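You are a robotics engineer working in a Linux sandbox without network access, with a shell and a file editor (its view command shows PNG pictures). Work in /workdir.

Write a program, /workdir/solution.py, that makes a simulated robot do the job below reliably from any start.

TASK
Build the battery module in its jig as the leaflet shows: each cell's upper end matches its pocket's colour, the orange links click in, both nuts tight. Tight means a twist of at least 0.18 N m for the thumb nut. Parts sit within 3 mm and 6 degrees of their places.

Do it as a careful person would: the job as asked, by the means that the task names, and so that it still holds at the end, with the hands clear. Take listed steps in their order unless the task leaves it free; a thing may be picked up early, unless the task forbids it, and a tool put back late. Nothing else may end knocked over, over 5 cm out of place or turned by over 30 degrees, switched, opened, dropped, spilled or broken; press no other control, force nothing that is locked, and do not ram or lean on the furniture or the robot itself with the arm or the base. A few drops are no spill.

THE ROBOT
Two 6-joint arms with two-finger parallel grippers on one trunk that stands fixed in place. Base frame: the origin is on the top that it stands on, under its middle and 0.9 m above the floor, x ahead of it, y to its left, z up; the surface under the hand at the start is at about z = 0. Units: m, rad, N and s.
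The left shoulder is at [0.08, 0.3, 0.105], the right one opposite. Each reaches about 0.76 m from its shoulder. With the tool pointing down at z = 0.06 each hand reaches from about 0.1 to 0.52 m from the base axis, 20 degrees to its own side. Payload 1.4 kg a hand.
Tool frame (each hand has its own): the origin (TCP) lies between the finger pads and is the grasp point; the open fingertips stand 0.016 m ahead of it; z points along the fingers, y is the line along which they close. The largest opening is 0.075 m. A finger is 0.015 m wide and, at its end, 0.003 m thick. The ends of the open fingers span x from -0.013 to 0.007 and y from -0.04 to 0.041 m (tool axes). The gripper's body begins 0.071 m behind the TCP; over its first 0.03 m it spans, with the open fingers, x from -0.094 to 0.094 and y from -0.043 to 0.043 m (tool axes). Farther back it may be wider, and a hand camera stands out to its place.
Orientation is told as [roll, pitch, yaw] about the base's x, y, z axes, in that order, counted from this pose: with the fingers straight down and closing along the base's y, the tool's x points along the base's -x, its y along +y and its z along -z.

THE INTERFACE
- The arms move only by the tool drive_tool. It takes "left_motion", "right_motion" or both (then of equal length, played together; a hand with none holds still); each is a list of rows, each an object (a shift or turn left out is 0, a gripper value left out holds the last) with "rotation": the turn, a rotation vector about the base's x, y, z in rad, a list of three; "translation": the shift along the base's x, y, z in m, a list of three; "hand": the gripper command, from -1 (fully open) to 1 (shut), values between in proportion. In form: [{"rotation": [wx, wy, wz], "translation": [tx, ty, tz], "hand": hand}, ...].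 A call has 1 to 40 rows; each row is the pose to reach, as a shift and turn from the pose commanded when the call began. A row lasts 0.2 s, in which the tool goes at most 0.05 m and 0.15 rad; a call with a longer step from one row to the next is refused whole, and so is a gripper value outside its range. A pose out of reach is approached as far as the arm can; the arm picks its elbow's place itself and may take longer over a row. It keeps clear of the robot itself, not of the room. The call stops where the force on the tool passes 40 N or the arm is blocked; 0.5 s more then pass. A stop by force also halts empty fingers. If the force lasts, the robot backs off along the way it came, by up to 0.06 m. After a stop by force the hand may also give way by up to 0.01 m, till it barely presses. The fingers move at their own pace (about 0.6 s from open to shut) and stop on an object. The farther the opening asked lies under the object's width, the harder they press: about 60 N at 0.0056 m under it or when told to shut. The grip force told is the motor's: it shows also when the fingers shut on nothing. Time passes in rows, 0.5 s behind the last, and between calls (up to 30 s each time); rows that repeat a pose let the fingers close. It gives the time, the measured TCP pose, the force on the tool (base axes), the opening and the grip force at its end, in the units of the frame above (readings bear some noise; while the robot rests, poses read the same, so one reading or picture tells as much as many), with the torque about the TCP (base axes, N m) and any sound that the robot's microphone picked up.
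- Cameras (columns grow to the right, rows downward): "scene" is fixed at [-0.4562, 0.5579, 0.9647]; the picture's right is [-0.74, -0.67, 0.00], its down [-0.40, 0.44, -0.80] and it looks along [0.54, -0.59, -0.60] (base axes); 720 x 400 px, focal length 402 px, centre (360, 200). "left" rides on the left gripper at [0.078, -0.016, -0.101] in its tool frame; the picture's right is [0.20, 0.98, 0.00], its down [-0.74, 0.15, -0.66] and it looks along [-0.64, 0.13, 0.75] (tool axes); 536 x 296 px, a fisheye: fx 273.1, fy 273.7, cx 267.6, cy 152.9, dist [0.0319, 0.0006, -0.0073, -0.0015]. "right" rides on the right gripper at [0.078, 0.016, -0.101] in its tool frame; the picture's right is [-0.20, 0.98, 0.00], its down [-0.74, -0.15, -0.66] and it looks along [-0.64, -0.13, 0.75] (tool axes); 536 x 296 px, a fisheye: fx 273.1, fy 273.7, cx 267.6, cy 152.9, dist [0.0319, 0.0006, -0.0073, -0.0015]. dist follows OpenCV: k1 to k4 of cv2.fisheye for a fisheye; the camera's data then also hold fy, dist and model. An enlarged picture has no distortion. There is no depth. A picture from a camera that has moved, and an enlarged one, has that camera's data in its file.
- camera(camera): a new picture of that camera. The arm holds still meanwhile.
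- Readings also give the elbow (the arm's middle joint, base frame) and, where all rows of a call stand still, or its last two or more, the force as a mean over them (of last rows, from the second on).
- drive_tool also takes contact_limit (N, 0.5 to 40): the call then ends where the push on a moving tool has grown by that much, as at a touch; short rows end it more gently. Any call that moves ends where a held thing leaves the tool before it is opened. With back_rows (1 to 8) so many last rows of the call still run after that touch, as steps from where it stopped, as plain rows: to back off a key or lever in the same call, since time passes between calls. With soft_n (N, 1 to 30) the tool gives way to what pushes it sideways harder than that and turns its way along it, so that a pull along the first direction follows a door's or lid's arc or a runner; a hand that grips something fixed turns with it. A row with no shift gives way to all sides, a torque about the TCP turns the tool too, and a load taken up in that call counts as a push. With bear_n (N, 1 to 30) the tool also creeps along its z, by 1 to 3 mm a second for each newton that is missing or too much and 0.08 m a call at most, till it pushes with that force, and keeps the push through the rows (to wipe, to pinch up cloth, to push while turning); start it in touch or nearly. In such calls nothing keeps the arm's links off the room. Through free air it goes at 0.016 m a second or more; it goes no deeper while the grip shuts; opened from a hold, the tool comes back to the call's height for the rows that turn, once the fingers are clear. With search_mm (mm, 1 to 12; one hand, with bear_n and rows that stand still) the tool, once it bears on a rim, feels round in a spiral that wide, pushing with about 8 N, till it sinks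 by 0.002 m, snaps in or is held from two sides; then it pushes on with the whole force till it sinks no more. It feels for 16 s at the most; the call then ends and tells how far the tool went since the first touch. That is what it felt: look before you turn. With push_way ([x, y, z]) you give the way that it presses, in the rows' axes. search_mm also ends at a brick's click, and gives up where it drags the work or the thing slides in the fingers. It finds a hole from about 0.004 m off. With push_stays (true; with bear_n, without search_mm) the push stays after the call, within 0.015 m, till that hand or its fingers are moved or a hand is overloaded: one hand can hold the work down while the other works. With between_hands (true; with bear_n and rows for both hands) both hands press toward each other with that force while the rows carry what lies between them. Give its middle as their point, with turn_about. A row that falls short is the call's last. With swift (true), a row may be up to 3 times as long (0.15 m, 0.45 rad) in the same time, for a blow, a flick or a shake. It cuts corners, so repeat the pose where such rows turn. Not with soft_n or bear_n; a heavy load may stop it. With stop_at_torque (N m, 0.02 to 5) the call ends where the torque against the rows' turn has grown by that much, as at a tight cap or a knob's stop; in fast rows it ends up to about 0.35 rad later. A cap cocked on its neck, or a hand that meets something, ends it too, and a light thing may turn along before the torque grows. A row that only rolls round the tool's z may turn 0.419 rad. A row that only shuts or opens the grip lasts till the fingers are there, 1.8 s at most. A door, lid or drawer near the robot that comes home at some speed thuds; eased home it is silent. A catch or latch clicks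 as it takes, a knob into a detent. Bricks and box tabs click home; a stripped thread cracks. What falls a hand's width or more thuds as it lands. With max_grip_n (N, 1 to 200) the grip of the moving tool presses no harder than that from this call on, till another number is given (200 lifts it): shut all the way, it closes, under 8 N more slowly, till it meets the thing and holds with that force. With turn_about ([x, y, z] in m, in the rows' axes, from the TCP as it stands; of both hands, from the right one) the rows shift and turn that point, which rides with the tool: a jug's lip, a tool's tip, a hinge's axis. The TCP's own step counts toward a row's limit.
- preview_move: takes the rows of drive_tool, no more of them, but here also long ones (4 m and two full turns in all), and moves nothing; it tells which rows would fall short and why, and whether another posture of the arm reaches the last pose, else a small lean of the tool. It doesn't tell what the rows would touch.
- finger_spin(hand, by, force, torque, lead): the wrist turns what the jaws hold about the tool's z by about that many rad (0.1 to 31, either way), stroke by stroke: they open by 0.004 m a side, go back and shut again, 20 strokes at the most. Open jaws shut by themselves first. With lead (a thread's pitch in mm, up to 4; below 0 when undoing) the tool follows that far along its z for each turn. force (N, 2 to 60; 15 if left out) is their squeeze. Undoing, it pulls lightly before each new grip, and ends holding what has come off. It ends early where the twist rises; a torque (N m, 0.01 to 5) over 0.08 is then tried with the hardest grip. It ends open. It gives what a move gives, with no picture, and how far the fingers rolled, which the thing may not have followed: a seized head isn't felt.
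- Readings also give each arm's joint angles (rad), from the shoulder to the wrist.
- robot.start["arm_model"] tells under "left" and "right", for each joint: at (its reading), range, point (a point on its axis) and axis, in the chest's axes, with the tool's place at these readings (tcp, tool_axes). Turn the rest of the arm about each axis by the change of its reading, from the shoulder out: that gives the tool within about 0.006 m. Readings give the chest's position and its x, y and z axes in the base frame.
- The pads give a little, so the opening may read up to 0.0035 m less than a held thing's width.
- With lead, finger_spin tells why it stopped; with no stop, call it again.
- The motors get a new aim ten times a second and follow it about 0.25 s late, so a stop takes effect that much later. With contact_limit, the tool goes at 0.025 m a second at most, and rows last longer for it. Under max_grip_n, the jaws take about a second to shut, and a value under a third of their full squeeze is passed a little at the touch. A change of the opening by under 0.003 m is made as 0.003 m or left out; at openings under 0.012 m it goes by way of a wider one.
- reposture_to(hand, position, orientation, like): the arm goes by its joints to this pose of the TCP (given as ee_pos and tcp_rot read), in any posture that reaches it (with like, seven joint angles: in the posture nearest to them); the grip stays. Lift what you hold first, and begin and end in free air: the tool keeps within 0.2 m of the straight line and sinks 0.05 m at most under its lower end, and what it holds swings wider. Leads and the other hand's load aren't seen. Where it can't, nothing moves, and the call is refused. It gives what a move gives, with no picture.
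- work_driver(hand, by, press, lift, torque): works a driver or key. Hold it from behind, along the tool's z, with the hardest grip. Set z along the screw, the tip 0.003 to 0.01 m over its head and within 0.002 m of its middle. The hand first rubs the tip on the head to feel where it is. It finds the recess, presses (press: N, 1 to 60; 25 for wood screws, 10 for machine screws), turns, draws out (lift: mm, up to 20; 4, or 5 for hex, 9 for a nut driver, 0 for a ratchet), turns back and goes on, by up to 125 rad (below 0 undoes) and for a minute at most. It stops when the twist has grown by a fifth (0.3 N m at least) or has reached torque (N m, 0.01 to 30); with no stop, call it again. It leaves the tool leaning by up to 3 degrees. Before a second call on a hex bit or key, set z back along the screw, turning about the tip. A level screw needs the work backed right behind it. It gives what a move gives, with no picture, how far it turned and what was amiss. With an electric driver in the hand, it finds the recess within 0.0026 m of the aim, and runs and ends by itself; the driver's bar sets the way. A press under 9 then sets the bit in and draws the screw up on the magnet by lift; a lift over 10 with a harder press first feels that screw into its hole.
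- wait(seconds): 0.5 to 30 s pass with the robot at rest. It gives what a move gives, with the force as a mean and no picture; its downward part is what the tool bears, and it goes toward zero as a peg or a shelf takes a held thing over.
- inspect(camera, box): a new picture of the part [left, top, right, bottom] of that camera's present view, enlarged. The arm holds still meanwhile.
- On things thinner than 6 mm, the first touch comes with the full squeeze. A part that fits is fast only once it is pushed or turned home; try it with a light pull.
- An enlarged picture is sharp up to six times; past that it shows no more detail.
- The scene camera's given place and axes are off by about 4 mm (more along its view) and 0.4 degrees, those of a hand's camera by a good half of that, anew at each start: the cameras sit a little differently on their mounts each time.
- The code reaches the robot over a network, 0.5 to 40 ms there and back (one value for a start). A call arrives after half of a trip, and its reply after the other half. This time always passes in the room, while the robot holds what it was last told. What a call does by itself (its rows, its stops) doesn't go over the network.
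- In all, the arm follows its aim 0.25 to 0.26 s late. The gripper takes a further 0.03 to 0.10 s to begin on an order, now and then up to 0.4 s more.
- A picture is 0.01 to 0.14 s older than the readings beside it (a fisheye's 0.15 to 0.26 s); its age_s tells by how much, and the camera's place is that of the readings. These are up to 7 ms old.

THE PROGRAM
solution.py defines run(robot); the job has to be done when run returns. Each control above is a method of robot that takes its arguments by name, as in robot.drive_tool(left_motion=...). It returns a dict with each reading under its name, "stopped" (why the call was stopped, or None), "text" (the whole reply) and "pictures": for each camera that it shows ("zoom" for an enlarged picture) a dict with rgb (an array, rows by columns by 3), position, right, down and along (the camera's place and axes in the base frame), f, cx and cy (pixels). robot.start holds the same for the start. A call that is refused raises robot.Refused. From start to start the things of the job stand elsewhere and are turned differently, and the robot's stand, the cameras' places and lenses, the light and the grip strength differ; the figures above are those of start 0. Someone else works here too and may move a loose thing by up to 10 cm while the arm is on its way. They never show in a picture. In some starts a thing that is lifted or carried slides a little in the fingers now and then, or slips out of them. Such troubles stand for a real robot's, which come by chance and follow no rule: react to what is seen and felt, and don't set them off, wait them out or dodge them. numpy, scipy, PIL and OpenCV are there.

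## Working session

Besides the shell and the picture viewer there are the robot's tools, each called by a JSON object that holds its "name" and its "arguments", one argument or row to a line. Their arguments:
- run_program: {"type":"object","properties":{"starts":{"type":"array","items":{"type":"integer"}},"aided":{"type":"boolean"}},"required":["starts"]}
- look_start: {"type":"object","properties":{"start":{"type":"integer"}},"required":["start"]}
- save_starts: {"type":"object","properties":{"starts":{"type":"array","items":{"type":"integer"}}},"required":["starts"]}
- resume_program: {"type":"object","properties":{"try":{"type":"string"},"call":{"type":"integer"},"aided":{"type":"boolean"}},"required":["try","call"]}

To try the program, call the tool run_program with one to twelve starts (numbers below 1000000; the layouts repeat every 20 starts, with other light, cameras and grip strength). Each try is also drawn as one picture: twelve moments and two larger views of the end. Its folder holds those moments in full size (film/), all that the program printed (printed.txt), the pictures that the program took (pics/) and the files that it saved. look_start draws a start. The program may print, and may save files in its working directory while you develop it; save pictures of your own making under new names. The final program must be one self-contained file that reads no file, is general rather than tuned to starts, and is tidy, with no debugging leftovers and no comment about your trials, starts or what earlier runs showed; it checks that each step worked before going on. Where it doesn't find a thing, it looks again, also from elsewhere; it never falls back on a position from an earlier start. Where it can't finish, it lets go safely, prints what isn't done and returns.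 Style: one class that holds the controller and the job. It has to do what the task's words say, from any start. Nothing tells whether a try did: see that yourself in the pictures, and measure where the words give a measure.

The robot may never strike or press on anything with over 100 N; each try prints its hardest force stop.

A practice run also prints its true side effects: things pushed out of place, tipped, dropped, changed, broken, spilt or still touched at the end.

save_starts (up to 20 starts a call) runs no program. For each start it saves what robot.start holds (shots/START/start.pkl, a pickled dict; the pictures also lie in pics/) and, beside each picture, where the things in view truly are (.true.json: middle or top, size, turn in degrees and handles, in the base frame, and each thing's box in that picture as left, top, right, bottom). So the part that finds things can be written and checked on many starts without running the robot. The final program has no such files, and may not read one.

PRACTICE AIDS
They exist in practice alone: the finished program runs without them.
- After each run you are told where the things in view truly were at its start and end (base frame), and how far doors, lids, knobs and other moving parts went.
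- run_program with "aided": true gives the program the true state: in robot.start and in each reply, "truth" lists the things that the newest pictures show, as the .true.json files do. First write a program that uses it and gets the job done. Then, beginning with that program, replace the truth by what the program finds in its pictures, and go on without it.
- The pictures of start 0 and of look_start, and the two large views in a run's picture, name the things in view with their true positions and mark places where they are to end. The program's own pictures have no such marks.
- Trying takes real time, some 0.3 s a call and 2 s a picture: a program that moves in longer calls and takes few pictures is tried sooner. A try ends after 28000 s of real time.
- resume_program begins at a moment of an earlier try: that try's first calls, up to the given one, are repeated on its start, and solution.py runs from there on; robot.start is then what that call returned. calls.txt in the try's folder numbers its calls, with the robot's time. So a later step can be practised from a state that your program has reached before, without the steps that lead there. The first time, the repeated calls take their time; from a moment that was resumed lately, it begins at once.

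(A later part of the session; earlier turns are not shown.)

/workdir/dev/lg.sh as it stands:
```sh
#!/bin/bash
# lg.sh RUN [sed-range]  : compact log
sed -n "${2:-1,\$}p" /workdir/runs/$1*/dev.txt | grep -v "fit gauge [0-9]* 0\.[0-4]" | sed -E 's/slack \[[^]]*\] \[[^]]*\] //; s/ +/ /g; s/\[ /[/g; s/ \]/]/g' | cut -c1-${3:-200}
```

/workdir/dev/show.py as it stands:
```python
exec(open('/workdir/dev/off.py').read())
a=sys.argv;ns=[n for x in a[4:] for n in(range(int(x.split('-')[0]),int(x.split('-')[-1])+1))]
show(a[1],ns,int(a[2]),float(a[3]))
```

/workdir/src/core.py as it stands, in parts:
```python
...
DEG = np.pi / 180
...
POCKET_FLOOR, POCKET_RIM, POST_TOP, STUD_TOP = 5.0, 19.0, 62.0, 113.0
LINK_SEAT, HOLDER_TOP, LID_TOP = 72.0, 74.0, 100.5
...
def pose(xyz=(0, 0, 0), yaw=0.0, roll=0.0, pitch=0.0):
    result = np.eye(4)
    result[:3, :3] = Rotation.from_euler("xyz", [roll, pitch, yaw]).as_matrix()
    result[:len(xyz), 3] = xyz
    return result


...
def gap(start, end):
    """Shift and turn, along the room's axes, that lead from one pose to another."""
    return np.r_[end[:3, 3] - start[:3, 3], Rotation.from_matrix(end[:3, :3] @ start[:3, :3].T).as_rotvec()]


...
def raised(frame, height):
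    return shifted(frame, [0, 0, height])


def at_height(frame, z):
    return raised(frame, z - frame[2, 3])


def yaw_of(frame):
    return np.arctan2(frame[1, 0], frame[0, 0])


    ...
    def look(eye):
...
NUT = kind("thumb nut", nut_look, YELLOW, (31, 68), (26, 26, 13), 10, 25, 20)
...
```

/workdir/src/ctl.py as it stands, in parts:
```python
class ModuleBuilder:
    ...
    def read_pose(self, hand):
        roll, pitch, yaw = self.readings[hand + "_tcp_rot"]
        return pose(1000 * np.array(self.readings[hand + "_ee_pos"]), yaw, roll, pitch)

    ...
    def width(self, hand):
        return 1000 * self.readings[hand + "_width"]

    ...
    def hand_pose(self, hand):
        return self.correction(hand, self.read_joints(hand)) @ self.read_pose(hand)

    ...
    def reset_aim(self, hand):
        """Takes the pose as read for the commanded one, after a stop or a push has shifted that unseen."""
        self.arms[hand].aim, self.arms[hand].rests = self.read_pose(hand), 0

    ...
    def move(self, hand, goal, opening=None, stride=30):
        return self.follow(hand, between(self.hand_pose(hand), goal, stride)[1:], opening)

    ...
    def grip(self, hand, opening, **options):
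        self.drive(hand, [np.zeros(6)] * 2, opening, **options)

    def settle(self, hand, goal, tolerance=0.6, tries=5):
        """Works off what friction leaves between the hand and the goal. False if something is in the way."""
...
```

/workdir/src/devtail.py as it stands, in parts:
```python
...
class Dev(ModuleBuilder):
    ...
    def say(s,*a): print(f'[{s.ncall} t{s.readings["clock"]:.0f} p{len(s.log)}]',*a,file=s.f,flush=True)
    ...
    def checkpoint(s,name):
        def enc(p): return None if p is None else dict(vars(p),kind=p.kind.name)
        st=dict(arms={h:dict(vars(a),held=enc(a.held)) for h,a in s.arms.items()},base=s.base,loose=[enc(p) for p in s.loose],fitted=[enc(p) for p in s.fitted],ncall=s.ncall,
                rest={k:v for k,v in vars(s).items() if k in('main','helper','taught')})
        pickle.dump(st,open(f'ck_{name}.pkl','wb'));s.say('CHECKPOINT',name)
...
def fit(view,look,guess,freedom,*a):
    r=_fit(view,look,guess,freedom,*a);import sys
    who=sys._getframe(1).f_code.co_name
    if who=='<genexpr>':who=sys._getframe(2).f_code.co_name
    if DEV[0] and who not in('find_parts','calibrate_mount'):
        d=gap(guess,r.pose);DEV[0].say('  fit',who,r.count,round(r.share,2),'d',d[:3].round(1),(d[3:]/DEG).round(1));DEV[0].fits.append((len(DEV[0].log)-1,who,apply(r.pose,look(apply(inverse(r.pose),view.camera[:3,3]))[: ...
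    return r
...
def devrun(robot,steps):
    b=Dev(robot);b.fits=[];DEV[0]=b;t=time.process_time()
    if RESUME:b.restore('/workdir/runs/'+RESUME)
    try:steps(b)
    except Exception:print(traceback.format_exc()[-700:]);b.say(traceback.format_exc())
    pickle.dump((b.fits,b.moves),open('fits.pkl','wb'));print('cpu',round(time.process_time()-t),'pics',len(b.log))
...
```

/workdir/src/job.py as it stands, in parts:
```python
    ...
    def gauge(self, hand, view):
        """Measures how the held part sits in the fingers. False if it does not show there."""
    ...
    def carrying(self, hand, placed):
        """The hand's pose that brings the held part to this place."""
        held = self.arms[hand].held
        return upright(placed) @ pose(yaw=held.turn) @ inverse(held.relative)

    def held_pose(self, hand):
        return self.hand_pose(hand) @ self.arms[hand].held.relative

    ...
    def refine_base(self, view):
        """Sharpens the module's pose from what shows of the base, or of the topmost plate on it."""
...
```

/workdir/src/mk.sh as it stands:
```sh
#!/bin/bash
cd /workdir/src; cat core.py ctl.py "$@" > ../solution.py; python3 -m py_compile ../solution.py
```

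```bash
cd /workdir; dev/lg.sh 017 '1,$' 190; python3 dev/show.py 017 3 0.6 0-7
```

```text
[745 t956 p0] >> take left thumb nut
[746 t957 p0] l 3 [245.3 123.2 158.4] [0.2 -0.6 -89.5] F [-0.7, -0.1, -0.1] w 67.2 0.1 
[747 t961 p0] l 13 [212.3 -136.4 81.4] [4. -1.8 -137.9] F [-1.0, 2.5, -0.6] w 75.0 0.1 
[748 t961 p1] noticed thu(207,-139,1) thu(206,-188,1)
[749 t962 p1] l 5 [207.4 -139.5 48.] [-0.2 0. -150.] F [-1.5, 8.9, -2.2] w 41.2 0.0 
[750 t964 p1] l 2 [207.7 -139.8 47.9] [0.1 -0.1 -150.] F [0.0, 1.1, -0.6] w 38.2 0.1 
[751 t965 p1] l 2 [206.6 -138.9 48.1] [-0.1 0. -150.] F [2.0, -5.6, 1.0] w 38.2 0.1 
[752 t965 p2] fit track 58 0.85 d [-0.7 0.7 0.9] [0. -0. -0.]
[753 t966 p2] l 3 [207.2 -137.9 31.9] [-0.1 0. -149.9] F [0.5, -2.9, -0.3] w 38.2 0.0 
[754 t967 p2] l 2 [206. -138.3 32.7] [-0.1 0. -150.] F [-1.0, 7.5, -3.2] w 38.2 0.0 
[755 t967 p3] fit track 55 0.81 d [0.1 0.2 0.8] [0. -0. -0.]
[756 t968 p3] l 2 [206.3 -138. 33.8] [-0.1 0. -150.] F [-0.8, 0.2, -0.9] w 38.2 0.1 
[757 t970 p3] l 2 [206.1 -139.1 36.9] [0. -0.2 -150.1] F [-0.5, 2.5, 0.2] w 24.4 27.3 {'max_grip_n': 30} 
[758 t971 p3] l 6 [206.8 -138.8 62.4] [0.9 -0.4 -149.9] F [-0.6, 0.3, -0.2] w 24.4 27.1 
[758 t971 p3] << take True
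[758 t971 p3] CHECKPOINT nut
[759 t972 p3] l 3 [207.9 -140.5 69.] [1.6 -0.7 -149.9] F [0.2, -0.4, -0.2] w 24.4 27.2 
[760 t976 p3] l 18 [242.6 208.2 162.1] [0.1 -0.2 -45.7] F [0.8, -0.9, 1.0] w 24.4 27.2 
[761 t978 p3] l 3 [241.8 208.5 159.6] [0.1 -0.1 -45.5] F [0.8, -0.5, 1.2] w 24.4 27.3 
[762 t978 p4] fit gauge 36 0.63 d [0.6 -0.2 0.2] [-0.1 -0.2 -0.]
[762 t978 p4] fit gauge 36 0.63 d [-0.5 1. -0.5] [2.4 2.4 0.]
[762 t978 p4] fit gauge 36 0.63 d [0.6 -0.2 0.2] [-0.1 -0.2 -0.]
[762 t978 p4] fit gauge 34 0.6 d [1.3 -1.2 1.1] [-2.7 -2.6 -0.]
[762 t978 p4] fit gauge 29 0.51 d [2.5 -1.3 2.4] [1.1 0.6 0.]
[762 t978 p4] fit refine_base 94 0.91 d [1.9 0.3 -0.9] [0.2 0. 0.3]
[762 t978 p4] TRUTH 12 module lid [0.257, 0.126, 0.1] -90.0 0 [0.086, 0.113]
[763 t979 p4] l 3 [242.5 208. 149.4] [0.1 -0.1 -45.] F [0.1, -0.1, 0.3] w 24.4 27.2 
[764 t980 p4] l 2 [242.3 209.7 149.6] [-0.4 0.1 -44.6] F [0.3, -0.6, -0.5] w 24.4 27.1 
[765 t980 p5] fit gauge 44 0.77 d [-0.3 0.2 0.6] [0.4 0.3 -0.]
[765 t980 p5] fit refine_base 91 0.93 d [-0.9 -0.1 0.4] [0.1 0.1 -0.]
[766 t981 p5] l 2 [242.3 209.2 151.1] [-0.3 -0.5 -44.8] F [0.3, -1.2, -0.4] w 24.4 27.5 
[767 t982 p5] l 2 [241.8 209.3 150.3] [-0.3 -0.4 -44.8] F [0.5, -1.2, 0.8] w 24.4 27.6 
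[767 t982 p5] TRUTH 3 module lid [0.257, 0.126, 0.1] -90.0 0 [0.086, 0.113]
[767 t982 p5] held [241.81 209.43 128.66] [241.67 209.11 125.65]
[767 t982 p5] CHECKPOINT above
[768 t983 p5] l 5 [241.9 209. 145.8] [-0.3 -0.4 -44.8] F [0.9, -0.3, 1.2] w 24.4 27.0 
[769 t983 p6] fit gauge 48 0.86 d [-0.3 0.2 0.5] [0.4 -0. -0.]
[769 t983 p6] fit refine_base 92 0.94 d [0.1 -0.4 0.1] [0.1 0. -0.]
[769 t983 p6] TRUTH -2 module lid [0.257, 0.126, 0.1] -90.0 0 [0.086, 0.113]
[769 t983 p6] held [241.64 209.38 124.73] [241.85 208.6 125.87]
[770 t985 p6] l 4 [241.7 208.9 141.2] [-0.3 -0.6 -44.8] F [0.4, -0.6, 0.1] w 24.4 27.0 
[771 t985 p7] fit gauge 51 0.91 d [-0.1 0.2 0.4] [0.5 -0.2 -0.]
[771 t985 p7] fit refine_base 94 0.97 d [-0.1 0. -0.3] [-0. 0. 0.]
[771 t985 p7] TRUTH -5 module lid [0.257, 0.126, 0.1] -90.0 0 [0.086, 0.113]
[771 t985 p7] held [241.4 209.39 120.52] [241.8 208.7 125.54]
[772 t986 p7] l 4 [242. 209.2 138.6] [-0.7 -0.7 -44.7] F [0.6, -0.6, -0.2] w 24.4 26.9 
[773 t986 p8] fit gauge 44 0.79 d [-0.2 0.2 0.1] [0.1 -0.1 -0.]
[773 t986 p8] fit refine_base 89 0.95 d [0.6 0.2 0.1] [-0. 0. 0.1]
[773 t986 p8] TRUTH -8 module lid [0.257, 0.126, 0.1] -90.0 0 [0.086, 0.113]
[773 t986 p8] held [241.38 209.74 118.] [242.24 208.97 125.64]
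[773 t986 p8] CHECKPOINT on
```

View /tmp/m.png

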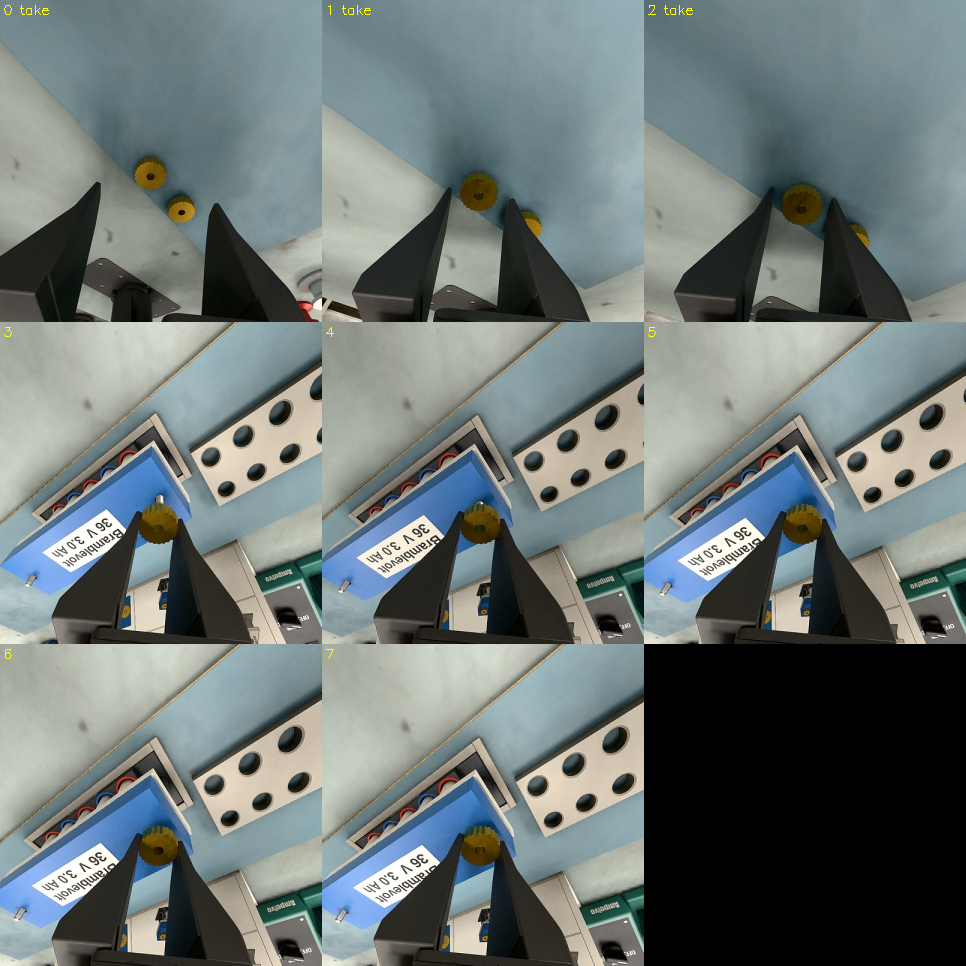

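```bash
cd /workdir/src; cat >> devtail.py <<'E'
def spin(b,h,**k):
    r=b.readings=b.robot.finger_spin(hand=h,**k);b.reset_aim(h);T=b.hand_pose(h)
    b.say('SPIN',k,T[:3,3].round(1),(Rotation.from_matrix(T[:3,:3]).as_euler('xyz')/DEG).round(1),'w',b.width(h),r['stopped'],[l for l in r['text'].split('\n') if not l.startswith(('left_','right_','chest','clock','left j','right j'))],[k for k in r if not k.startswith(('left','right'))])
def nuts(b):
    for t in (b.truth or []):
        if 'nut' in t['name']: b.say('TRUTH',t)
E
cat > x3.py <<'E'
RESUME='017_start2/ck_on.pkl'
def run(robot):
    def steps(b):
        h='left'
        seat=pose([0,82,LID_TOP]);tip=at_height(seat,STUD_TOP)
        for d in (-11,-14):
            b.move(h,b.carrying(h,raised(b.base@tip,d)),stride=2)
            v=b.look(h);b.gauge(h,v);b.refine_base(v);nuts(b);b.say('held',b.held_pose(h)[:3,3],(b.base@tip)[:3,3])
        b.checkpoint('on')
        for i in range(3):
            spin(b,h,by=6.3,lead=1,force=15,torque=0.05)
            v=b.look(h);nuts(b)
    devrun(robot,steps)
E
./mk.sh job.py devtail.py x3.py
```

```text
(no output)
```

{"name": "resume_program", "arguments": {
  "try": "017_start2",
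  "call": 773,
  "aided": true
}}

```text
start 2: the program ran to its end; ended at 1152 s after 10 calls; force stops 0; side effects: none; picture: runs/018_start2/film.png
truly, at the start (base frame, m): module cell middle [0.284, 0.401, 0.045], turned -90.0 degrees; module cell middle [0.284, 0.329, 0.045], turned -90.0 degrees; module cell middle [0.284, 0.365, 0.045], turned -90.0 degrees; module cell middle [0.284, 0.293, 0.045], turned -90.0 degrees; module cell middle [0.284, 0.257, 0.045], turned -90.0 degrees; module cell middle [0.328, 0.401, 0.045], turned -90.0 degrees; module cell middle [0.328, 0.329, 0.045], turned -90.0 degrees; module cell middle [0.328, 0.365, 0.045], turned -90.0 degrees; module cell middle [0.328, 0.293, 0.045], turned -90.0 degrees; module cell middle [0.328, 0.257, 0.045], turned -90.0 degrees; upper cell holder middle [0.356, 0.127, 0.018], turned -90.0 degrees; protection board middle [0.386, 0.329, 0.023], turned -90.0 degrees; module lid middle [0.382, -0.214, 0.026], turned -90.0 degrees; cell link middle [0.286, -0.132, 0.019], turned -90.0 degrees; cell link middle [0.286, -0.17, 0.019], turned -90.0 degrees; cell link middle [0.286, -0.208, 0.019], turned -90.0 degrees
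truly, at the end (base frame, m): module cell middle [0.272, 0.156, 0.05], turned -74.0 degrees; module cell middle [0.273, 0.072, 0.05], turned -118.0 degrees; module cell middle [0.272, 0.099, 0.05], turned -46.0 degrees; module cell middle [0.24, 0.071, 0.05], turned -90.0 degrees; module cell middle [0.273, 0.183, 0.05], turned -88.0 degrees; module cell middle [0.273, 0.127, 0.05], turned -90.0 degrees; upper cell holder middle [0.257, 0.128, 0.08], turned -90.0 degrees; protection board middle [0.256, 0.127, 0.097], turned -90.0 degrees; module lid middle [0.257, 0.126, 0.1], turned -90.0 degrees; thumb nut middle [0.256, 0.209, 0.125], turned -24.0 degrees; thumb nut middle [0.224, -0.184, 0.019], turned -90.0 degrees; lower cell holder middle [0.256, 0.127, 0.069], turned -90.0 degrees; battery kit board middle [0.314, 0.054, 0.014], turned -90.0 degrees; wheel hub bearing middle [0.32, -0.47, 0.041], slid to 0.0 (shut 0.0, open 0.007); wheel hub middle [0.32, -0.47, 0.019], turned 0.0 degrees; battery leaflet middle [0.482, 0.03, 0.149], turned -90.0 degrees
truly, parts that move: wheel hub bearing slides from 0 (shut) to 7 (open) mm: 0 at the start, 0 to 0 on the way, 0 at the end; crimp press sliding table slides from 0 (shut) to 120 (open) mm: 120 at the start, 120 to 120 on the way, 120 at the end; programmer start button slides from 0 (shut) to 3 (open) mm: -0 at the start, -0 to -0 on the way, -0 at the end
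cpu 0 pics 5
```

```bash
cd /workdir; dev/lg.sh 018 '1,$' 700; python3 dev/show.py 018 3 0.6 0-4
```

```text
[774 t988 p0] l 4 [242.1 209.2 138.5] [-0.6 -0.9 -44.8] F [1.5, -1.1, 3.9] w 24.4 27.2 
[775 t988 p1] fit gauge 44 0.79 d [-0.1 -0. 0.] [0.1 0.1 0.]
[775 t988 p1] fit refine_base 86 0.91 d [0.1 -0.1 -0.1] [-0. -0. -0.1]
[775 t988 p1] TRUTH {'name': 'thumb nut', 'centre': [0.256, 0.209, 0.125], 'size': [0.026, 0.026, 0.013], 'yaw': 14.0, 'tilt': 0, 'foot_top_z': [0.119, 0.132]}
[775 t988 p1] TRUTH {'name': 'thumb nut', 'centre': [0.224, -0.184, 0.019], 'size': [0.026, 0.026, 0.013], 'yaw': -90.0, 'tilt': 0, 'foot_top_z': [0.012, 0.025]}
[775 t988 p1] held [241.47 209.66 117.94] [242.37 208.93 125.53]
[776 t990 p1] l 6 [241.9 209.3 138.2] [-0.6 -1.3 -44.7] F [0.1, -1.3, 6.1] w 24.4 26.9 
[777 t990 p2] fit gauge 50 0.89 d [0. 0.1 0.1] [0.2 0.5 0.]
[777 t990 p2] fit refine_base 89 0.93 d [0. 0.1 -0.3] [-0. -0. 0.1]
[777 t990 p2] TRUTH {'name': 'thumb nut', 'centre': [0.256, 0.209, 0.125], 'size': [0.026, 0.026, 0.013], 'yaw': 14.0, 'tilt': 0, 'foot_top_z': [0.119, 0.132]}
[777 t990 p2] TRUTH {'name': 'thumb nut', 'centre': [0.224, -0.184, 0.019], 'size': [0.026, 0.026, 0.013], 'yaw': -90.0, 'tilt': 0, 'foot_top_z': [0.012, 0.025]}
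[777 t990 p2] held [241.47 209.87 117.63] [242.18 209.04 125.23]
[777 t990 p2] CHECKPOINT on
[778 t1032 p2] SPIN {'by': 6.3, 'lead': 1, 'force': 15, 'torque': 0.05} [240.8 207. 136.4] [0.5 -1.8 -94.1] w 75.0 the twist at the wrist rose to the torque asked for ['stops so far: 1, the hardest at 40 N', 'fingers rolled: 0.192', 'strokes: 2', 'stopped: the twist at the wrist rose to the torque asked for'] ['stopped', 'text', 'clock', 'chest position', 'chest axes', 'stops so far', 'fingers rolled', 'strokes', 'truth', 'pictures']
[779 t1032 p3] TRUTH {'name': 'thumb nut', 'centre': [0.256, 0.209, 0.125], 'size': [0.026, 0.026, 0.013], 'yaw': 2.0, 'tilt': 0, 'foot_top_z': [0.119, 0.132]}
[779 t1032 p3] TRUTH {'name': 'thumb nut', 'centre': [0.224, -0.184, 0.019], 'size': [0.026, 0.026, 0.013], 'yaw': -90.0, 'tilt': 0, 'foot_top_z': [0.012, 0.025]}
[780 t1076 p3] SPIN {'by': 6.3, 'lead': 1, 'force': 15, 'torque': 0.05} [240.4 205.7 135.1] [-0.1 -2.2 -102.3] w 75.0 the twist at the wrist rose to the torque asked for ['stops so far: 1, the hardest at 40 N', 'fingers rolled: 0.175', 'strokes: 2', 'stopped: the twist at the wrist rose to the torque asked for'] ['stopped', 'text', 'clock', 'chest position', 'chest axes', 'stops so far', 'fingers rolled', 'strokes', 'truth', 'pictures']
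[781 t1076 p4] TRUTH {'name': 'thumb nut', 'centre': [0.256, 0.209, 0.125], 'size': [0.026, 0.026, 0.013], 'yaw': -9.0, 'tilt': 0, 'foot_top_z': [0.119, 0.132]}
[781 t1076 p4] TRUTH {'name': 'thumb nut', 'centre': [0.224, -0.184, 0.019], 'size': [0.026, 0.026, 0.013], 'yaw': -90.0, 'tilt': 0, 'foot_top_z': [0.012, 0.025]}
[782 t1152 p4] SPIN {'by': 6.3, 'lead': 1, 'force': 15, 'torque': 0.05} [240.9 204.3 132.3] [0.8 -1.4 -153.5] w 75.0 None ['stops so far: 1, the hardest at 40 N', 'fingers rolled: 0.314', 'strokes: 3'] ['stopped', 'text', 'clock', 'chest position', 'chest axes', 'stops so far', 'fingers rolled', 'strokes', 'truth', 'pictures']
[783 t1152 p5] TRUTH {'name': 'thumb nut', 'centre': [0.256, 0.209, 0.125], 'size': [0.026, 0.026, 0.013], 'yaw': -24.0, 'tilt': 0, 'foot_top_z': [0.119, 0.132]}
[783 t1152 p5] TRUTH {'name': 'thumb nut', 'centre': [0.224, -0.184, 0.019], 'size': [0.026, 0.026, 0.013], 'yaw': -90.0, 'tilt': 0, 'foot_top_z': [0.012, 0.025]}
```

View /tmp/m.png

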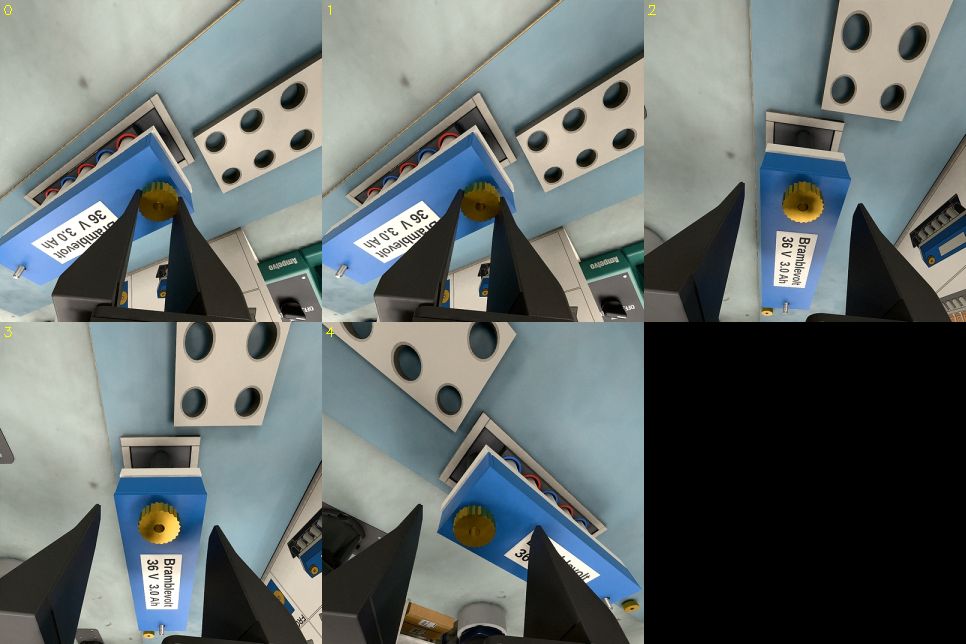

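```bash
cd /workdir/src; cat >> devtail.py <<'E'
def nuts(b):
    for t in (b.truth or []):
        if 'nut' in t['name'] and t['centre'][2]>.05: b.say('TRUTH',t['centre'],t['yaw'],t['tilt'],t['foot_top_z'])
def tq(b,h): 
    r=b.readings;b.say('   torque',r[h+'_wrist_torque'],r.get(h+'_mean force'),'lag',(gap(b.read_pose(h),b.arms[h].aim)[3:]/DEG).round(1),'j6',r[h+'_joint angles'][6])
E
cat > x3.py <<'E'
RESUME='018_start2/ck_on.pkl'
def run(robot):
    def steps(b):
        h='left'
        nut=b.held_pose(h);z=nut[2,3]+NUT.grip-1
        xy=(b.base@pose([0,82,LID_TOP]))[:2,3]
        def at(yaw,dz=0): return pose([*xy,z+dz],yaw*DEG)@pose([1,0,0])
        for y in(-45,-90,-130):
            b.move(h,at(y,-2));tq(b,h)
        for i in range(3):
            b.grip(h,38);b.move(h,at(60));tq(b,h);b.look(h);nuts(b);b.settle(h,at(60),.8,2);b.grip(h,0,max_grip_n=15);tq(b,h)
            for y in(0,-60,-130):
                b.move(h,at(y,-1));tq(b,h)
            z-=.5
        b.grip(h,38);b.move(h,at(0));b.look(h);nuts(b);b.checkpoint('turned')
        spin(b,h,by=6.3,lead=1,force=15)
        b.look(h);nuts(b)
        spin(b,h,by=6.3,lead=1,force=15,torque=.3)
        b.look(h);nuts(b)
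    devrun(robot,steps)
E
./mk.sh job.py devtail.py x3.py
```

```text
(no output)
```

{"name": "resume_program", "arguments": {
  "try": "018_start2",
  "call": 777,
  "aided": true
}}

```text
start 2: the program ran to its end; ended at 1197 s after 37 calls; force stops 0; side effects: module lid is still touched; picture: runs/019_start2/film.png
truly, at the start (base frame, m): module cell middle [0.284, 0.401, 0.045], turned -90.0 degrees; module cell middle [0.284, 0.329, 0.045], turned -90.0 degrees; module cell middle [0.284, 0.365, 0.045], turned -90.0 degrees; module cell middle [0.284, 0.293, 0.045], turned -90.0 degrees; module cell middle [0.284, 0.257, 0.045], turned -90.0 degrees; module cell middle [0.328, 0.401, 0.045], turned -90.0 degrees; module cell middle [0.328, 0.329, 0.045], turned -90.0 degrees; module cell middle [0.328, 0.365, 0.045], turned -90.0 degrees; module cell middle [0.328, 0.293, 0.045], turned -90.0 degrees; module cell middle [0.328, 0.257, 0.045], turned -90.0 degrees; upper cell holder middle [0.356, 0.127, 0.018], turned -90.0 degrees; protection board middle [0.386, 0.329, 0.023], turned -90.0 degrees; module lid middle [0.382, -0.214, 0.026], turned -90.0 degrees; cell link middle [0.286, -0.132, 0.019], turned -90.0 degrees; cell link middle [0.286, -0.17, 0.019], turned -90.0 degrees; cell link middle [0.286, -0.208, 0.019], turned -90.0 degrees
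truly, at the end (base frame, m): module cell middle [0.273, 0.072, 0.05], turned -118.0 degrees; module cell middle [0.24, 0.155, 0.05], turned -92.0 degrees; module cell middle [0.239, 0.071, 0.05], turned -90.0 degrees; module cell middle [0.24, 0.183, 0.05], turned -91.0 degrees; module cell middle [0.239, 0.127, 0.05], turned -87.0 degrees; module cell middle [0.24, 0.099, 0.05], turned 2.0 degrees; upper cell holder middle [0.256, 0.128, 0.08], turned -90.0 degrees; module lid middle [0.257, 0.126, 0.1], turned -90.0 degrees; thumb nut middle [0.256, 0.209, 0.123], turned -45.0 degrees; thumb nut middle [0.224, -0.184, 0.019], turned -90.0 degrees; lower cell holder middle [0.256, 0.127, 0.069], turned -90.0 degrees; battery kit board middle [0.314, 0.054, 0.014], turned -90.0 degrees; wheel hub bearing middle [0.32, -0.47, 0.041], slid to 0.0 (shut 0.0, open 0.007); wheel hub middle [0.32, -0.47, 0.019], turned 0.0 degrees; battery leaflet middle [0.482, 0.03, 0.149], turned -90.0 degrees; wheel hub bearing middle [0.26, -0.56, 0.041], slid to 0.0 (shut 0.0, open 0.007)
truly, parts that move: wheel hub bearing slides from 0 (shut) to 7 (open) mm: 0 at the start, 0 to 0 on the way, 0 at the end
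cpu 1 pics 6
```

```bash
cd /workdir; dev/lg.sh 019 '1,$' 300
```

```text
[778 t991 p0] l 3 [241.8 208.4 138.4] [-0.2 -0.5 -44.8] F [-0.6, 0.3, 3.4] w 24.3 27.4 
[778 t991 p0] torque [-0.1, 0.05, -0.03] [-0.87, 1.47, 2.31] lag [0.5 0.3 -0.1] j6 -0.298
[779 t993 p0] l 9 [241.2 207.9 138.3] [0.1 0. -89.5] F [-0.2, -0.1, 3.7] w 24.3 26.4 
[779 t993 p0] torque [-0.05, 0.07, 0.06] [0.17, 0.51, 3.36] lag [0. 0.1 -0.5] j6 -0.949
[780 t995 p0] l 8 [240.9 208.6 138.2] [0.3 -0. -129.4] F [0.1, -1.7, 4.2] w 24.3 26.8 
[780 t995 p0] torque [0.12, 0.15, 0.06] [0.93, -1.42, 4.94] lag [0.2 0.2 -0.6] j6 -1.607
[781 t996 p0] l 2 [241.2 208.2 135.6] [-0.1 -0. -129.7] F [0.2, -0.5, 1.5] w 38.3 0.0 
[782 t1003 p0] l 30 [243.4 208.9 136.8] [-0.1 -0.1 59.9] F [1.3, -0.1, 0.2] w 38.3 0.1 
[782 t1003 p0] torque [0.02, -0.02, -0.01] [1.79, -0.63, 0.8] lag [-0. 0.1 0.1] j6 1.267
[783 t1003 p1] TRUTH [0.256, 0.209, 0.125] -71.0 0 [0.119, 0.132]
[784 t1004 p1] l 2 [243.3 209.4 136.9] [-0.1 -0.1 60.] F [1.6, -0.7, 0.8] w 38.3 0.0 
[785 t1005 p1] l 2 [242.2 210.7 136.3] [0. 0.3 60.1] F [1.3, -0.4, -0.4] w 38.3 0.0 
[786 t1007 p1] l 2 [242. 211. 136.3] [0. 0.3 60.2] F [0.7, -0.2, 1.3] w 24.5 13.1 {'max_grip_n': 15} 
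[786 t1007 p1] torque [0.04, -0.02, -0.05] [0.3, -0.55, 0.43] lag [0.1 0.1 -0.1] j6 1.257
[787 t1010 p1] l 11 [242.3 209.8 136.2] [0.1 0.3 0.5] F [-1.1, 0.0, 0.1] w 24.5 13.3 
[787 t1010 p1] torque [0.05, 0.0, 0.08] [-1.84, 1.44, 0.23] lag [-0.1 -0.3 -0.5] j6 0.353
[788 t1012 p1] l 11 [241.7 208.3 136.4] [-0.3 0.2 -59.4] F [1.5, 0.0, 1.7] w 24.5 13.7 
[788 t1012 p1] torque [0.05, 0.02, 0.06] [2.42, -1.52, 1.63] lag [-0. -0.4 -0.6] j6 -0.506
[789 t1015 p1] l 13 [241. 208.2 136.] [-0.1 -0.1 -129.8] F [1.1, 0.3, 1.4] w 24.4 13.2 
[789 t1015 p1] torque [-0.01, 0.06, -0.02] [0.34, -0.7, 2.33] lag [0.1 -0.2 -0.2] j6 -1.614
[790 t1016 p1] l 2 [241.4 208.8 135.9] [-0.2 -0.2 -129.6] F [-0.3, -0.3, 0.0] w 38.4 0.0 
[791 t1023 p1] l 30 [243.7 208.9 136.8] [-0.2 0. 59.9] F [1.0, -0.7, 0.1] w 38.4 0.0 
[791 t1023 p1] torque [0.0, -0.01, 0.03] [2.3, -1.14, 1.14] lag [0.1 0.2 0.1] j6 1.264
[792 t1023 p2] TRUTH [0.256, 0.209, 0.125] 102.0 0 [0.118, 0.131]
[793 t1024 p2] l 2 [241.9 209.8 135.6] [0. 0. 59.9] F [0.9, 0.0, 0.3] w 38.4 0.1 
[794 t1025 p2] l 2 [241.9 209.8 135.6] [0. 0. 59.9] F [0.3, -0.9, -0.6] w 38.4 0.0 
[795 t1027 p2] l 2 [241.8 210.9 136.] [0.3 0.1 60.2] F [-1.4, 0.0, 0.4] w 24.5 15.3 {'max_grip_n': 15} 
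[795 t1027 p2] torque [-0.02, -0.04, -0.03] [-1.25, 0.03, -0.37] lag [0.1 -0.2 0.] j6 1.262
[796 t1030 p2] l 11 [242.4 209.4 135.7] [-0. 0.4 0.7] F [-0.9, -0.4, 0.5] w 24.5 15.4 
[796 t1030 p2] torque [0.09, -0.01, 0.03] [0.0, 0.11, 0.29] lag [0. -0.4 -0.7] j6 0.356
[797 t1032 p2] l 11 [242.2 208.5 135.9] [-0.5 0.3 -59.3] F [0.6, -1.9, 1.9] w 24.5 15.9 
[797 t1032 p2] torque [0.08, 0.01, 0.02] [2.47, -1.58, 1.77] lag [0. -0.5 -0.7] j6 -0.508
[798 t1036 p2] l 13 [240.9 208.6 135.7] [-0.2 -0.2 -129.5] F [0.8, -0.6, -0.3] w 24.5 15.3 
[798 t1036 p2] torque [0.09, 0.08, 0.06] [1.16, -1.83, 0.83] lag [0. -0.3 -0.5] j6 -1.611
[799 t1037 p2] l 2 [241. 208.4 135.6] [-0.3 -0.2 -129.8] F [-0.9, 0.4, -0.9] w 38.5 0.0 
[800 t1043 p2] l 30 [243.4 209.5 136.5] [-0.1 0. 59.9] F [1.1, -0.2, 0.7] w 38.5 0.1 
[800 t1043 p2] torque [-0.03, -0.01, -0.02] [2.78, -1.26, 1.47] lag [0.1 0.1 0.1] j6 1.262
[801 t1043 p3] TRUTH [0.256, 0.209, 0.124] -88.0 0 [0.118, 0.131]
[802 t1044 p3] l 2 [241.9 209.9 134.6] [0. 0.1 59.9] F [1.4, -0.4, -0.1] w 38.5 0.0 
[803 t1045 p3] l 2 [241.9 209.9 134.7] [0.2 0.1 59.9] F [-0.3, -0.3, -0.1] w 38.5 0.0 
[804 t1047 p3] l 2 [241.5 210.2 135.1] [0.3 -0.1 60.1] F [1.4, -0.4, 0.2] w 24.5 16.2 {'max_grip_n': 15} 
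[804 t1047 p3] torque [0.02, 0.13, -0.02] [-0.14, 0.08, -0.59] lag [-0.1 -0.2 -0.] j6 1.267
[805 t1050 p3] l 11 [241.5 209.3 134.8] [-0.1 -0. 0.6] F [-0.7, 0.2, 0.9] w 24.5 15.8 
[805 t1050 p3] torque [0.07, 0.04, 0.05] [-1.73, 1.1, 0.2] lag [0.2 -0. -0.6] j6 0.354
[806 t1053 p3] l 11 [241.7 208.5 134.9] [-0.4 0.4 -59.2] F [0.5, 0.3, 1.1] w 24.5 15.9 
[806 t1053 p3] torque [-0.01, -0.05, 0.08] [1.52, -0.7, 1.36] lag [-0.2 -0.6 -0.8] j6 -0.504
[807 t1056 p3] l 13 [241.3 208.5 135.2] [-0.4 -0.1 -129.4] F [-0.3, -1.0, 1.1] w 24.4 16.0 
[807 t1056 p3] torque [-0.05, -0.1, 0.02] [1.32, -0.92, 0.62] lag [-0.1 -0.4 -0.5] j6 -1.609
[808 t1057 p3] l 2 [241.6 208.4 135.3] [-0.2 -0.1 -129.6] F [0.8, -1.2, 1.6] w 38.4 0.0 
[809 t1062 p3] l 21 [243.9 208.2 135.1] [-0.1 0.1 -0.2] F [0.4, -0.3, 1.7] w 38.4 0.1 
[810 t1062 p4] TRUTH [0.256, 0.209, 0.124] 85.0 0 [0.117, 0.13]
[810 t1062 p4] CHECKPOINT turned
[811 t1130 p4] SPIN {'by': 6.3, 'lead': 1, 'force': 15} [241.6 206. 131.8] [-0.7 2.5 -156.3] w 75.0 None ['stops so far: 1, the hardest at 40 N', 'fingers rolled: 2.321', 'strokes: 5'] ['stopped', 'text', 'clock', 'chest position', 'chest axes', 'stops so far', 'fingers rolled', 'strokes', 'truth', 
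[812 t1130 p5] TRUTH [0.256, 0.209, 0.123] -46.0 0 [0.117, 0.13]
[813 t1197 p5] SPIN {'by': 6.3, 'lead': 1, 'force': 15, 'torque': 0.3} [241. 208. 129.1] [-0. 4. -143.9] w 75.0 None ['stops so far: 1, the hardest at 40 N', 'fingers rolled: 0.052', 'strokes: 3'] ['stopped', 'text', 'clock', 'chest position', 'chest axes', 'stops so far', 'fingers rolled', 'strokes
[814 t1197 p6] TRUTH [0.256, 0.209, 0.123] -45.0 0 [0.117, 0.13]
```

```bash
cd /workdir/src; cat > x3.py <<'E'
RESUME='019_start2/ck_turned.pkl'
def run(robot):
    def steps(b):
        h='left';b.arms[h].held=None
        z=135.5
        xy=(b.base@pose([0,82,LID_TOP]))[:2,3]
        def at(yaw,dz=0): return pose([*xy,z+dz],yaw*DEG)@pose([0,0,0])
        say=b.say;done=False
        for i in range(12):
            b.say=lambda *a:None
            b.grip(h,38);b.move(h,at(60));v=b.look(h);b.settle(h,at(60),.8,2);b.grip(h,0,max_grip_n=10);b.say=say;nuts(b)
            f=fit(v,nut_look,pose([*xy,z-20]),(2,2,3,.5*DEG,.5*DEG,.01));b.say(f.pose[:3,3],b.hand_pose(h)[:3,3])
            b.checkpoint(f's{i}')
            for y in(0,-60,-130):
                b.say=lambda *a:None
                b.move(h,at(y));b.say=say
                if gap(b.read_pose(h),b.arms[h].aim)[5]<-1.1*DEG: done=True
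                if done or y==-130:tq(b,h)
            z-=.52
            if done:break
        b.grip(h,38);b.look(h);nuts(b)
    devrun(robot,steps)
E
./mk.sh job.py devtail.py x3.py
```

```text
(no output)
```

{"name": "resume_program", "arguments": {
  "try": "019_start2",
  "call": 810,
  "aided": true
}}

```text
start 2: the program ran to its end; ended at 1234 s after 75 calls; force stops 0; side effects: none; picture: runs/020_start2/film.png
truly, at the start (base frame, m): module cell middle [0.284, 0.401, 0.045], turned -90.0 degrees; module cell middle [0.284, 0.329, 0.045], turned -90.0 degrees; module cell middle [0.284, 0.365, 0.045], turned -90.0 degrees; module cell middle [0.284, 0.293, 0.045], turned -90.0 degrees; module cell middle [0.284, 0.257, 0.045], turned -90.0 degrees; module cell middle [0.328, 0.401, 0.045], turned -90.0 degrees; module cell middle [0.328, 0.329, 0.045], turned -90.0 degrees; module cell middle [0.328, 0.365, 0.045], turned -90.0 degrees; module cell middle [0.328, 0.293, 0.045], turned -90.0 degrees; module cell middle [0.328, 0.257, 0.045], turned -90.0 degrees; upper cell holder middle [0.356, 0.127, 0.018], turned -90.0 degrees; protection board middle [0.386, 0.329, 0.023], turned -90.0 degrees; module lid middle [0.382, -0.214, 0.026], turned -90.0 degrees; cell link middle [0.286, -0.132, 0.019], turned -90.0 degrees; cell link middle [0.286, -0.17, 0.019], turned -90.0 degrees; cell link middle [0.286, -0.208, 0.019], turned -90.0 degrees
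truly, at the end (base frame, m): module cell middle [0.272, 0.072, 0.05], turned -118.0 degrees; module cell middle [0.239, 0.156, 0.05], turned -92.0 degrees; module cell middle [0.239, 0.072, 0.05], turned -90.0 degrees; module cell middle [0.24, 0.183, 0.05], turned -91.0 degrees; module cell middle [0.239, 0.128, 0.05], turned -87.0 degrees; module cell middle [0.239, 0.099, 0.05], turned 2.0 degrees; upper cell holder middle [0.257, 0.128, 0.08], turned -90.0 degrees; module lid middle [0.257, 0.127, 0.099], turned -90.0 degrees; thumb nut middle [0.256, 0.209, 0.119], turned 9.0 degrees; thumb nut middle [0.224, -0.184, 0.019], turned -90.0 degrees; lower cell holder middle [0.256, 0.127, 0.069], turned -90.0 degrees; battery kit board middle [0.314, 0.054, 0.014], turned -90.0 degrees; wheel hub bearing middle [0.32, -0.47, 0.041], slid to 0.0 (shut 0.0, open 0.007); wheel hub middle [0.32, -0.47, 0.019], turned 0.0 degrees; battery leaflet middle [0.482, 0.03, 0.149], turned -90.0 degrees; wheel hub bearing middle [0.26, -0.56, 0.041], slid to 0.0 (shut 0.0, open 0.007)
truly, parts that move: wheel hub bearing slides from 0 (shut) to 7 (open) mm: 0 at the start, 0 to 0 on the way, 0 at the end
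cpu 2 pics 10
```

```bash
cd /workdir; dev/lg.sh 020 '1,$' 200; cat runs/020*/calls.txt | tail -5 | cut -c1-200
```

```text
[814 t1067 p1] TRUTH [0.256, 0.209, 0.124] 85.0 0 [0.117, 0.13]
[814 t1067 p1] fit steps 60 0.88 d [-0.9 1.4 0.3] [-0. 0. 0.]
[814 t1067 p1] [241.24 210.44 115.82] [241.24 209.71 135.65]
[814 t1067 p1] CHECKPOINT s0
[817 t1076 p1] torque [-0.04, -0.07, 0.07] [-0.02, -0.68, 0.61] lag [-0.2 -0.1 -0.5] j6 -1.613
[822 t1086 p2] TRUTH [0.256, 0.209, 0.123] -101.0 0 [0.117, 0.13]
[822 t1086 p2] fit steps 56 0.86 d [-0.9 0.9 1.] [-0. 0. -0.]
[822 t1086 p2] [241.27 209.95 116.02] [240.94 209.7 134.39]
[822 t1086 p2] CHECKPOINT s1
[825 t1095 p2] torque [0.05, -0.01, 0.09] [0.94, -1.61, 0.35] lag [-0.2 -0.5 -0.4] j6 -1.62
[831 t1107 p3] TRUTH [0.256, 0.209, 0.123] 70.0 0 [0.116, 0.129]
[831 t1107 p3] fit steps 60 0.91 d [-1.1 1.2 0.9] [0. 0. 0.]
[831 t1107 p3] [241.1 210.3 115.33] [241.4 210.23 134.09]
[831 t1107 p3] CHECKPOINT s2
[834 t1116 p3] torque [0.04, -0.03, 0.05] [0.92, -1.27, 0.57] lag [0. -0.3 -0.3] j6 -1.621
[839 t1126 p4] TRUTH [0.256, 0.209, 0.122] -119.0 0 [0.116, 0.129]
[839 t1126 p4] fit steps 59 0.88 d [-0.9 1. 0.8] [-0. -0. 0.]
[839 t1126 p4] [241.31 210.09 114.71] [241.33 209.63 134.29]
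[839 t1126 p4] CHECKPOINT s3
[842 t1135 p4] torque [-0.06, 0.02, 0.01] [0.62, -0.09, 0.61] lag [-0. -0.3 -0.6] j6 -1.613
[847 t1146 p5] TRUTH [0.256, 0.209, 0.122] 54.0 0 [0.115, 0.128]
[847 t1146 p5] fit steps 62 0.94 d [-0.9 1.1 0.9] [-0. 0. -0.]
[847 t1146 p5] [241.26 210.16 114.36] [240.75 209.44 133.37]
[847 t1146 p5] CHECKPOINT s4
[850 t1154 p5] torque [-0.01, -0.06, 0.02] [-0.1, -0.36, 1.58] lag [-0.2 -0.2 -0.6] j6 -1.613
[855 t1165 p6] TRUTH [0.256, 0.209, 0.121] -136.0 0 [0.115, 0.128]
[855 t1165 p6] fit steps 59 0.92 d [-0.9 1.3 1.1] [0. 0. -0.]
[855 t1165 p6] [241.31 210.33 114.01] [240.95 209.41 132.62]
[855 t1165 p6] CHECKPOINT s5
[858 t1174 p6] torque [-0.01, -0.05, 0.03] [1.14, -0.76, 0.32] lag [-0.3 -0.2 -0.6] j6 -1.611
[864 t1185 p7] TRUTH [0.256, 0.209, 0.121] 39.0 0 [0.114, 0.127]
[864 t1185 p7] fit steps 53 0.83 d [-0.8 1.1 0.7] [-0. 0. -0.]
[864 t1185 p7] [241.37 210.14 113.04] [241.12 210.1 131.73]
[864 t1185 p7] CHECKPOINT s6
[867 t1194 p7] torque [-0.07, -0.05, 0.04] [1.31, -0.81, 1.22] lag [-0.1 -0.6 -0.7] j6 -1.611
[872 t1204 p8] TRUTH [0.256, 0.209, 0.12] -146.0 0 [0.113, 0.126]
[872 t1204 p8] fit steps 54 0.84 d [-0.9 1. 0.9] [-0.1 -0. 0.]
[872 t1204 p8] [241.23 210.12 112.8] [241.13 209.6 132.35]
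[872 t1204 p8] CHECKPOINT s7
[875 t1213 p8] torque [-0.02, 0.0, 0.0] [0.99, -0.28, 0.96] lag [-0. -0.4 -0.7] j6 -1.611
[880 t1224 p9] TRUTH [0.256, 0.209, 0.119] 25.0 0 [0.113, 0.126]
[880 t1224 p9] fit steps 56 0.86 d [-0.7 0.8 1.4] [-0.1 -0. -0.]
[880 t1224 p9] [241.42 209.9 112.74] [240.32 208.91 130.45]
[880 t1224 p9] CHECKPOINT s8
[882 t1230 p9] torque [-0.06, -0.03, 0.1] [0.99, -0.58, 0.89] lag [0.5 -0.2 -1.2] j6 -0.499
[883 t1233 p9] torque [-0.01, 0.0, 0.07] [1.75, -1.45, 1.8] lag [-0.1 -0.4 -1.1] j6 -1.602
[884 t1234 p9] l 2 [241.9 209. 131.3] [-0.1 -0.1 -129.6] F [0.5, -0.7, 0.9] w 37.7 0.2 
[885 t1234 p10] TRUTH [0.256, 0.209, 0.119] 9.0 0 [0.113, 0.126]
881 1226.9 s drive_tool
882 1229.6 s drive_tool
883 1232.8 s drive_tool
884 1233.9 s drive_tool
885 1234.0 s inspect
```

```bash
cd /workdir/src; cat > x3.py <<'E'
RESUME='020_start2/ck_s8.pkl'
def run(robot):
    def steps(b):
        h='left';b.arms[h].held=None
        z=131.3
        xy=np.array([241.3,210.1])
        def at(yaw,dz=0): return pose([*xy,z+dz],yaw*DEG)
        say=b.say;y=60
        def row(tag):
            tz=np.mean([b.readings[h+'_wrist_torque'][2]]);lag=gap(b.read_pose(h),b.arms[h].aim)[5]/DEG;txt=b.readings['text'];g=b.readings[h+'_grasp_force'];w=b.width(h)
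            b.look(h);n=[t for t in b.truth if 'nut' in t['name'] and t['centre'][2]>.05];base=[t['yaw'] for t in b.truth if 'lower' in t['name']]
            say(tag,'grip',g,w,'yaw',round(yaw_of(b.hand_pose(h))/DEG,1),'tz',tz,'lag',round(lag,2),'nut',[t['yaw'] for t in n],base,[l for l in txt.split('\n') if 'heard' in l])
        b.say=lambda *a:None
        for force,n in((20,6),(30,5),(45,5),(200,8)):
            b.grip(h,0,max_grip_n=force);b.grip(h,0)
            for i in range(n):
                y-=7;b.move(h,at(y));row(force)
        b.grip(h,38);row('open')
    devrun(robot,steps)
E
./mk.sh job.py devtail.py x3.py
```

```text
(no output)
```

{"name": "resume_program", "arguments": {
  "try": "020_start2",
  "call": 880,
  "aided": true
}}

```text
start 2: the program ran to its end; ended at 1266 s after 58 calls; force stops 0; side effects: none; picture: runs/021_start2/film.png
truly, at the start (base frame, m): module cell middle [0.284, 0.401, 0.045], turned -90.0 degrees; module cell middle [0.284, 0.329, 0.045], turned -90.0 degrees; module cell middle [0.284, 0.365, 0.045], turned -90.0 degrees; module cell middle [0.284, 0.293, 0.045], turned -90.0 degrees; module cell middle [0.284, 0.257, 0.045], turned -90.0 degrees; module cell middle [0.328, 0.401, 0.045], turned -90.0 degrees; module cell middle [0.328, 0.329, 0.045], turned -90.0 degrees; module cell middle [0.328, 0.365, 0.045], turned -90.0 degrees; module cell middle [0.328, 0.293, 0.045], turned -90.0 degrees; module cell middle [0.328, 0.257, 0.045], turned -90.0 degrees; upper cell holder middle [0.356, 0.127, 0.018], turned -90.0 degrees; protection board middle [0.386, 0.329, 0.023], turned -90.0 degrees; module lid middle [0.382, -0.214, 0.026], turned -90.0 degrees; cell link middle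 [0.286, -0.132, 0.019], turned -90.0 degrees; cell link middle [0.286, -0.17, 0.019], turned -90.0 degrees; cell link middle [0.286, -0.208, 0.019], turned -90.0 degrees
truly, at the end (base frame, m): module cell middle [0.272, 0.072, 0.05], turned -118.0 degrees; module cell middle [0.24, 0.156, 0.05], turned -92.0 degrees; module cell middle [0.239, 0.072, 0.05], turned -90.0 degrees; module cell middle [0.24, 0.184, 0.05], turned -91.0 degrees; module cell middle [0.239, 0.128, 0.05], turned -87.0 degrees; module cell middle [0.239, 0.1, 0.05], turned 2.0 degrees; upper cell holder middle [0.257, 0.128, 0.08], turned -90.0 degrees; module lid middle [0.257, 0.127, 0.099], turned -90.0 degrees; thumb nut middle [0.256, 0.209, 0.119], turned -25.0 degrees; thumb nut middle [0.224, -0.184, 0.019], turned -90.0 degrees; lower cell holder middle [0.256, 0.127, 0.069], turned -90.0 degrees; battery kit board middle [0.314, 0.054, 0.014], turned -90.0 degrees; wheel hub bearing middle [0.32, -0.47, 0.041], slid to 0.0 (shut 0.0, open 0.007); wheel hub middle [0.32, -0.47, 0.019], turned 0.0 degrees; battery leaflet middle [0.482, 0.03, 0.149], turned -90.0 degrees; wheel hub bearing middle [0.26, -0.56, 0.041], slid to 0.0 (shut 0.0, open 0.007)
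truly, parts that move: wheel hub bearing slides from 0 (shut) to 7 (open) mm: 0 at the start, 0 to 0 on the way, 0 at the end
cpu 1 pics 25
```

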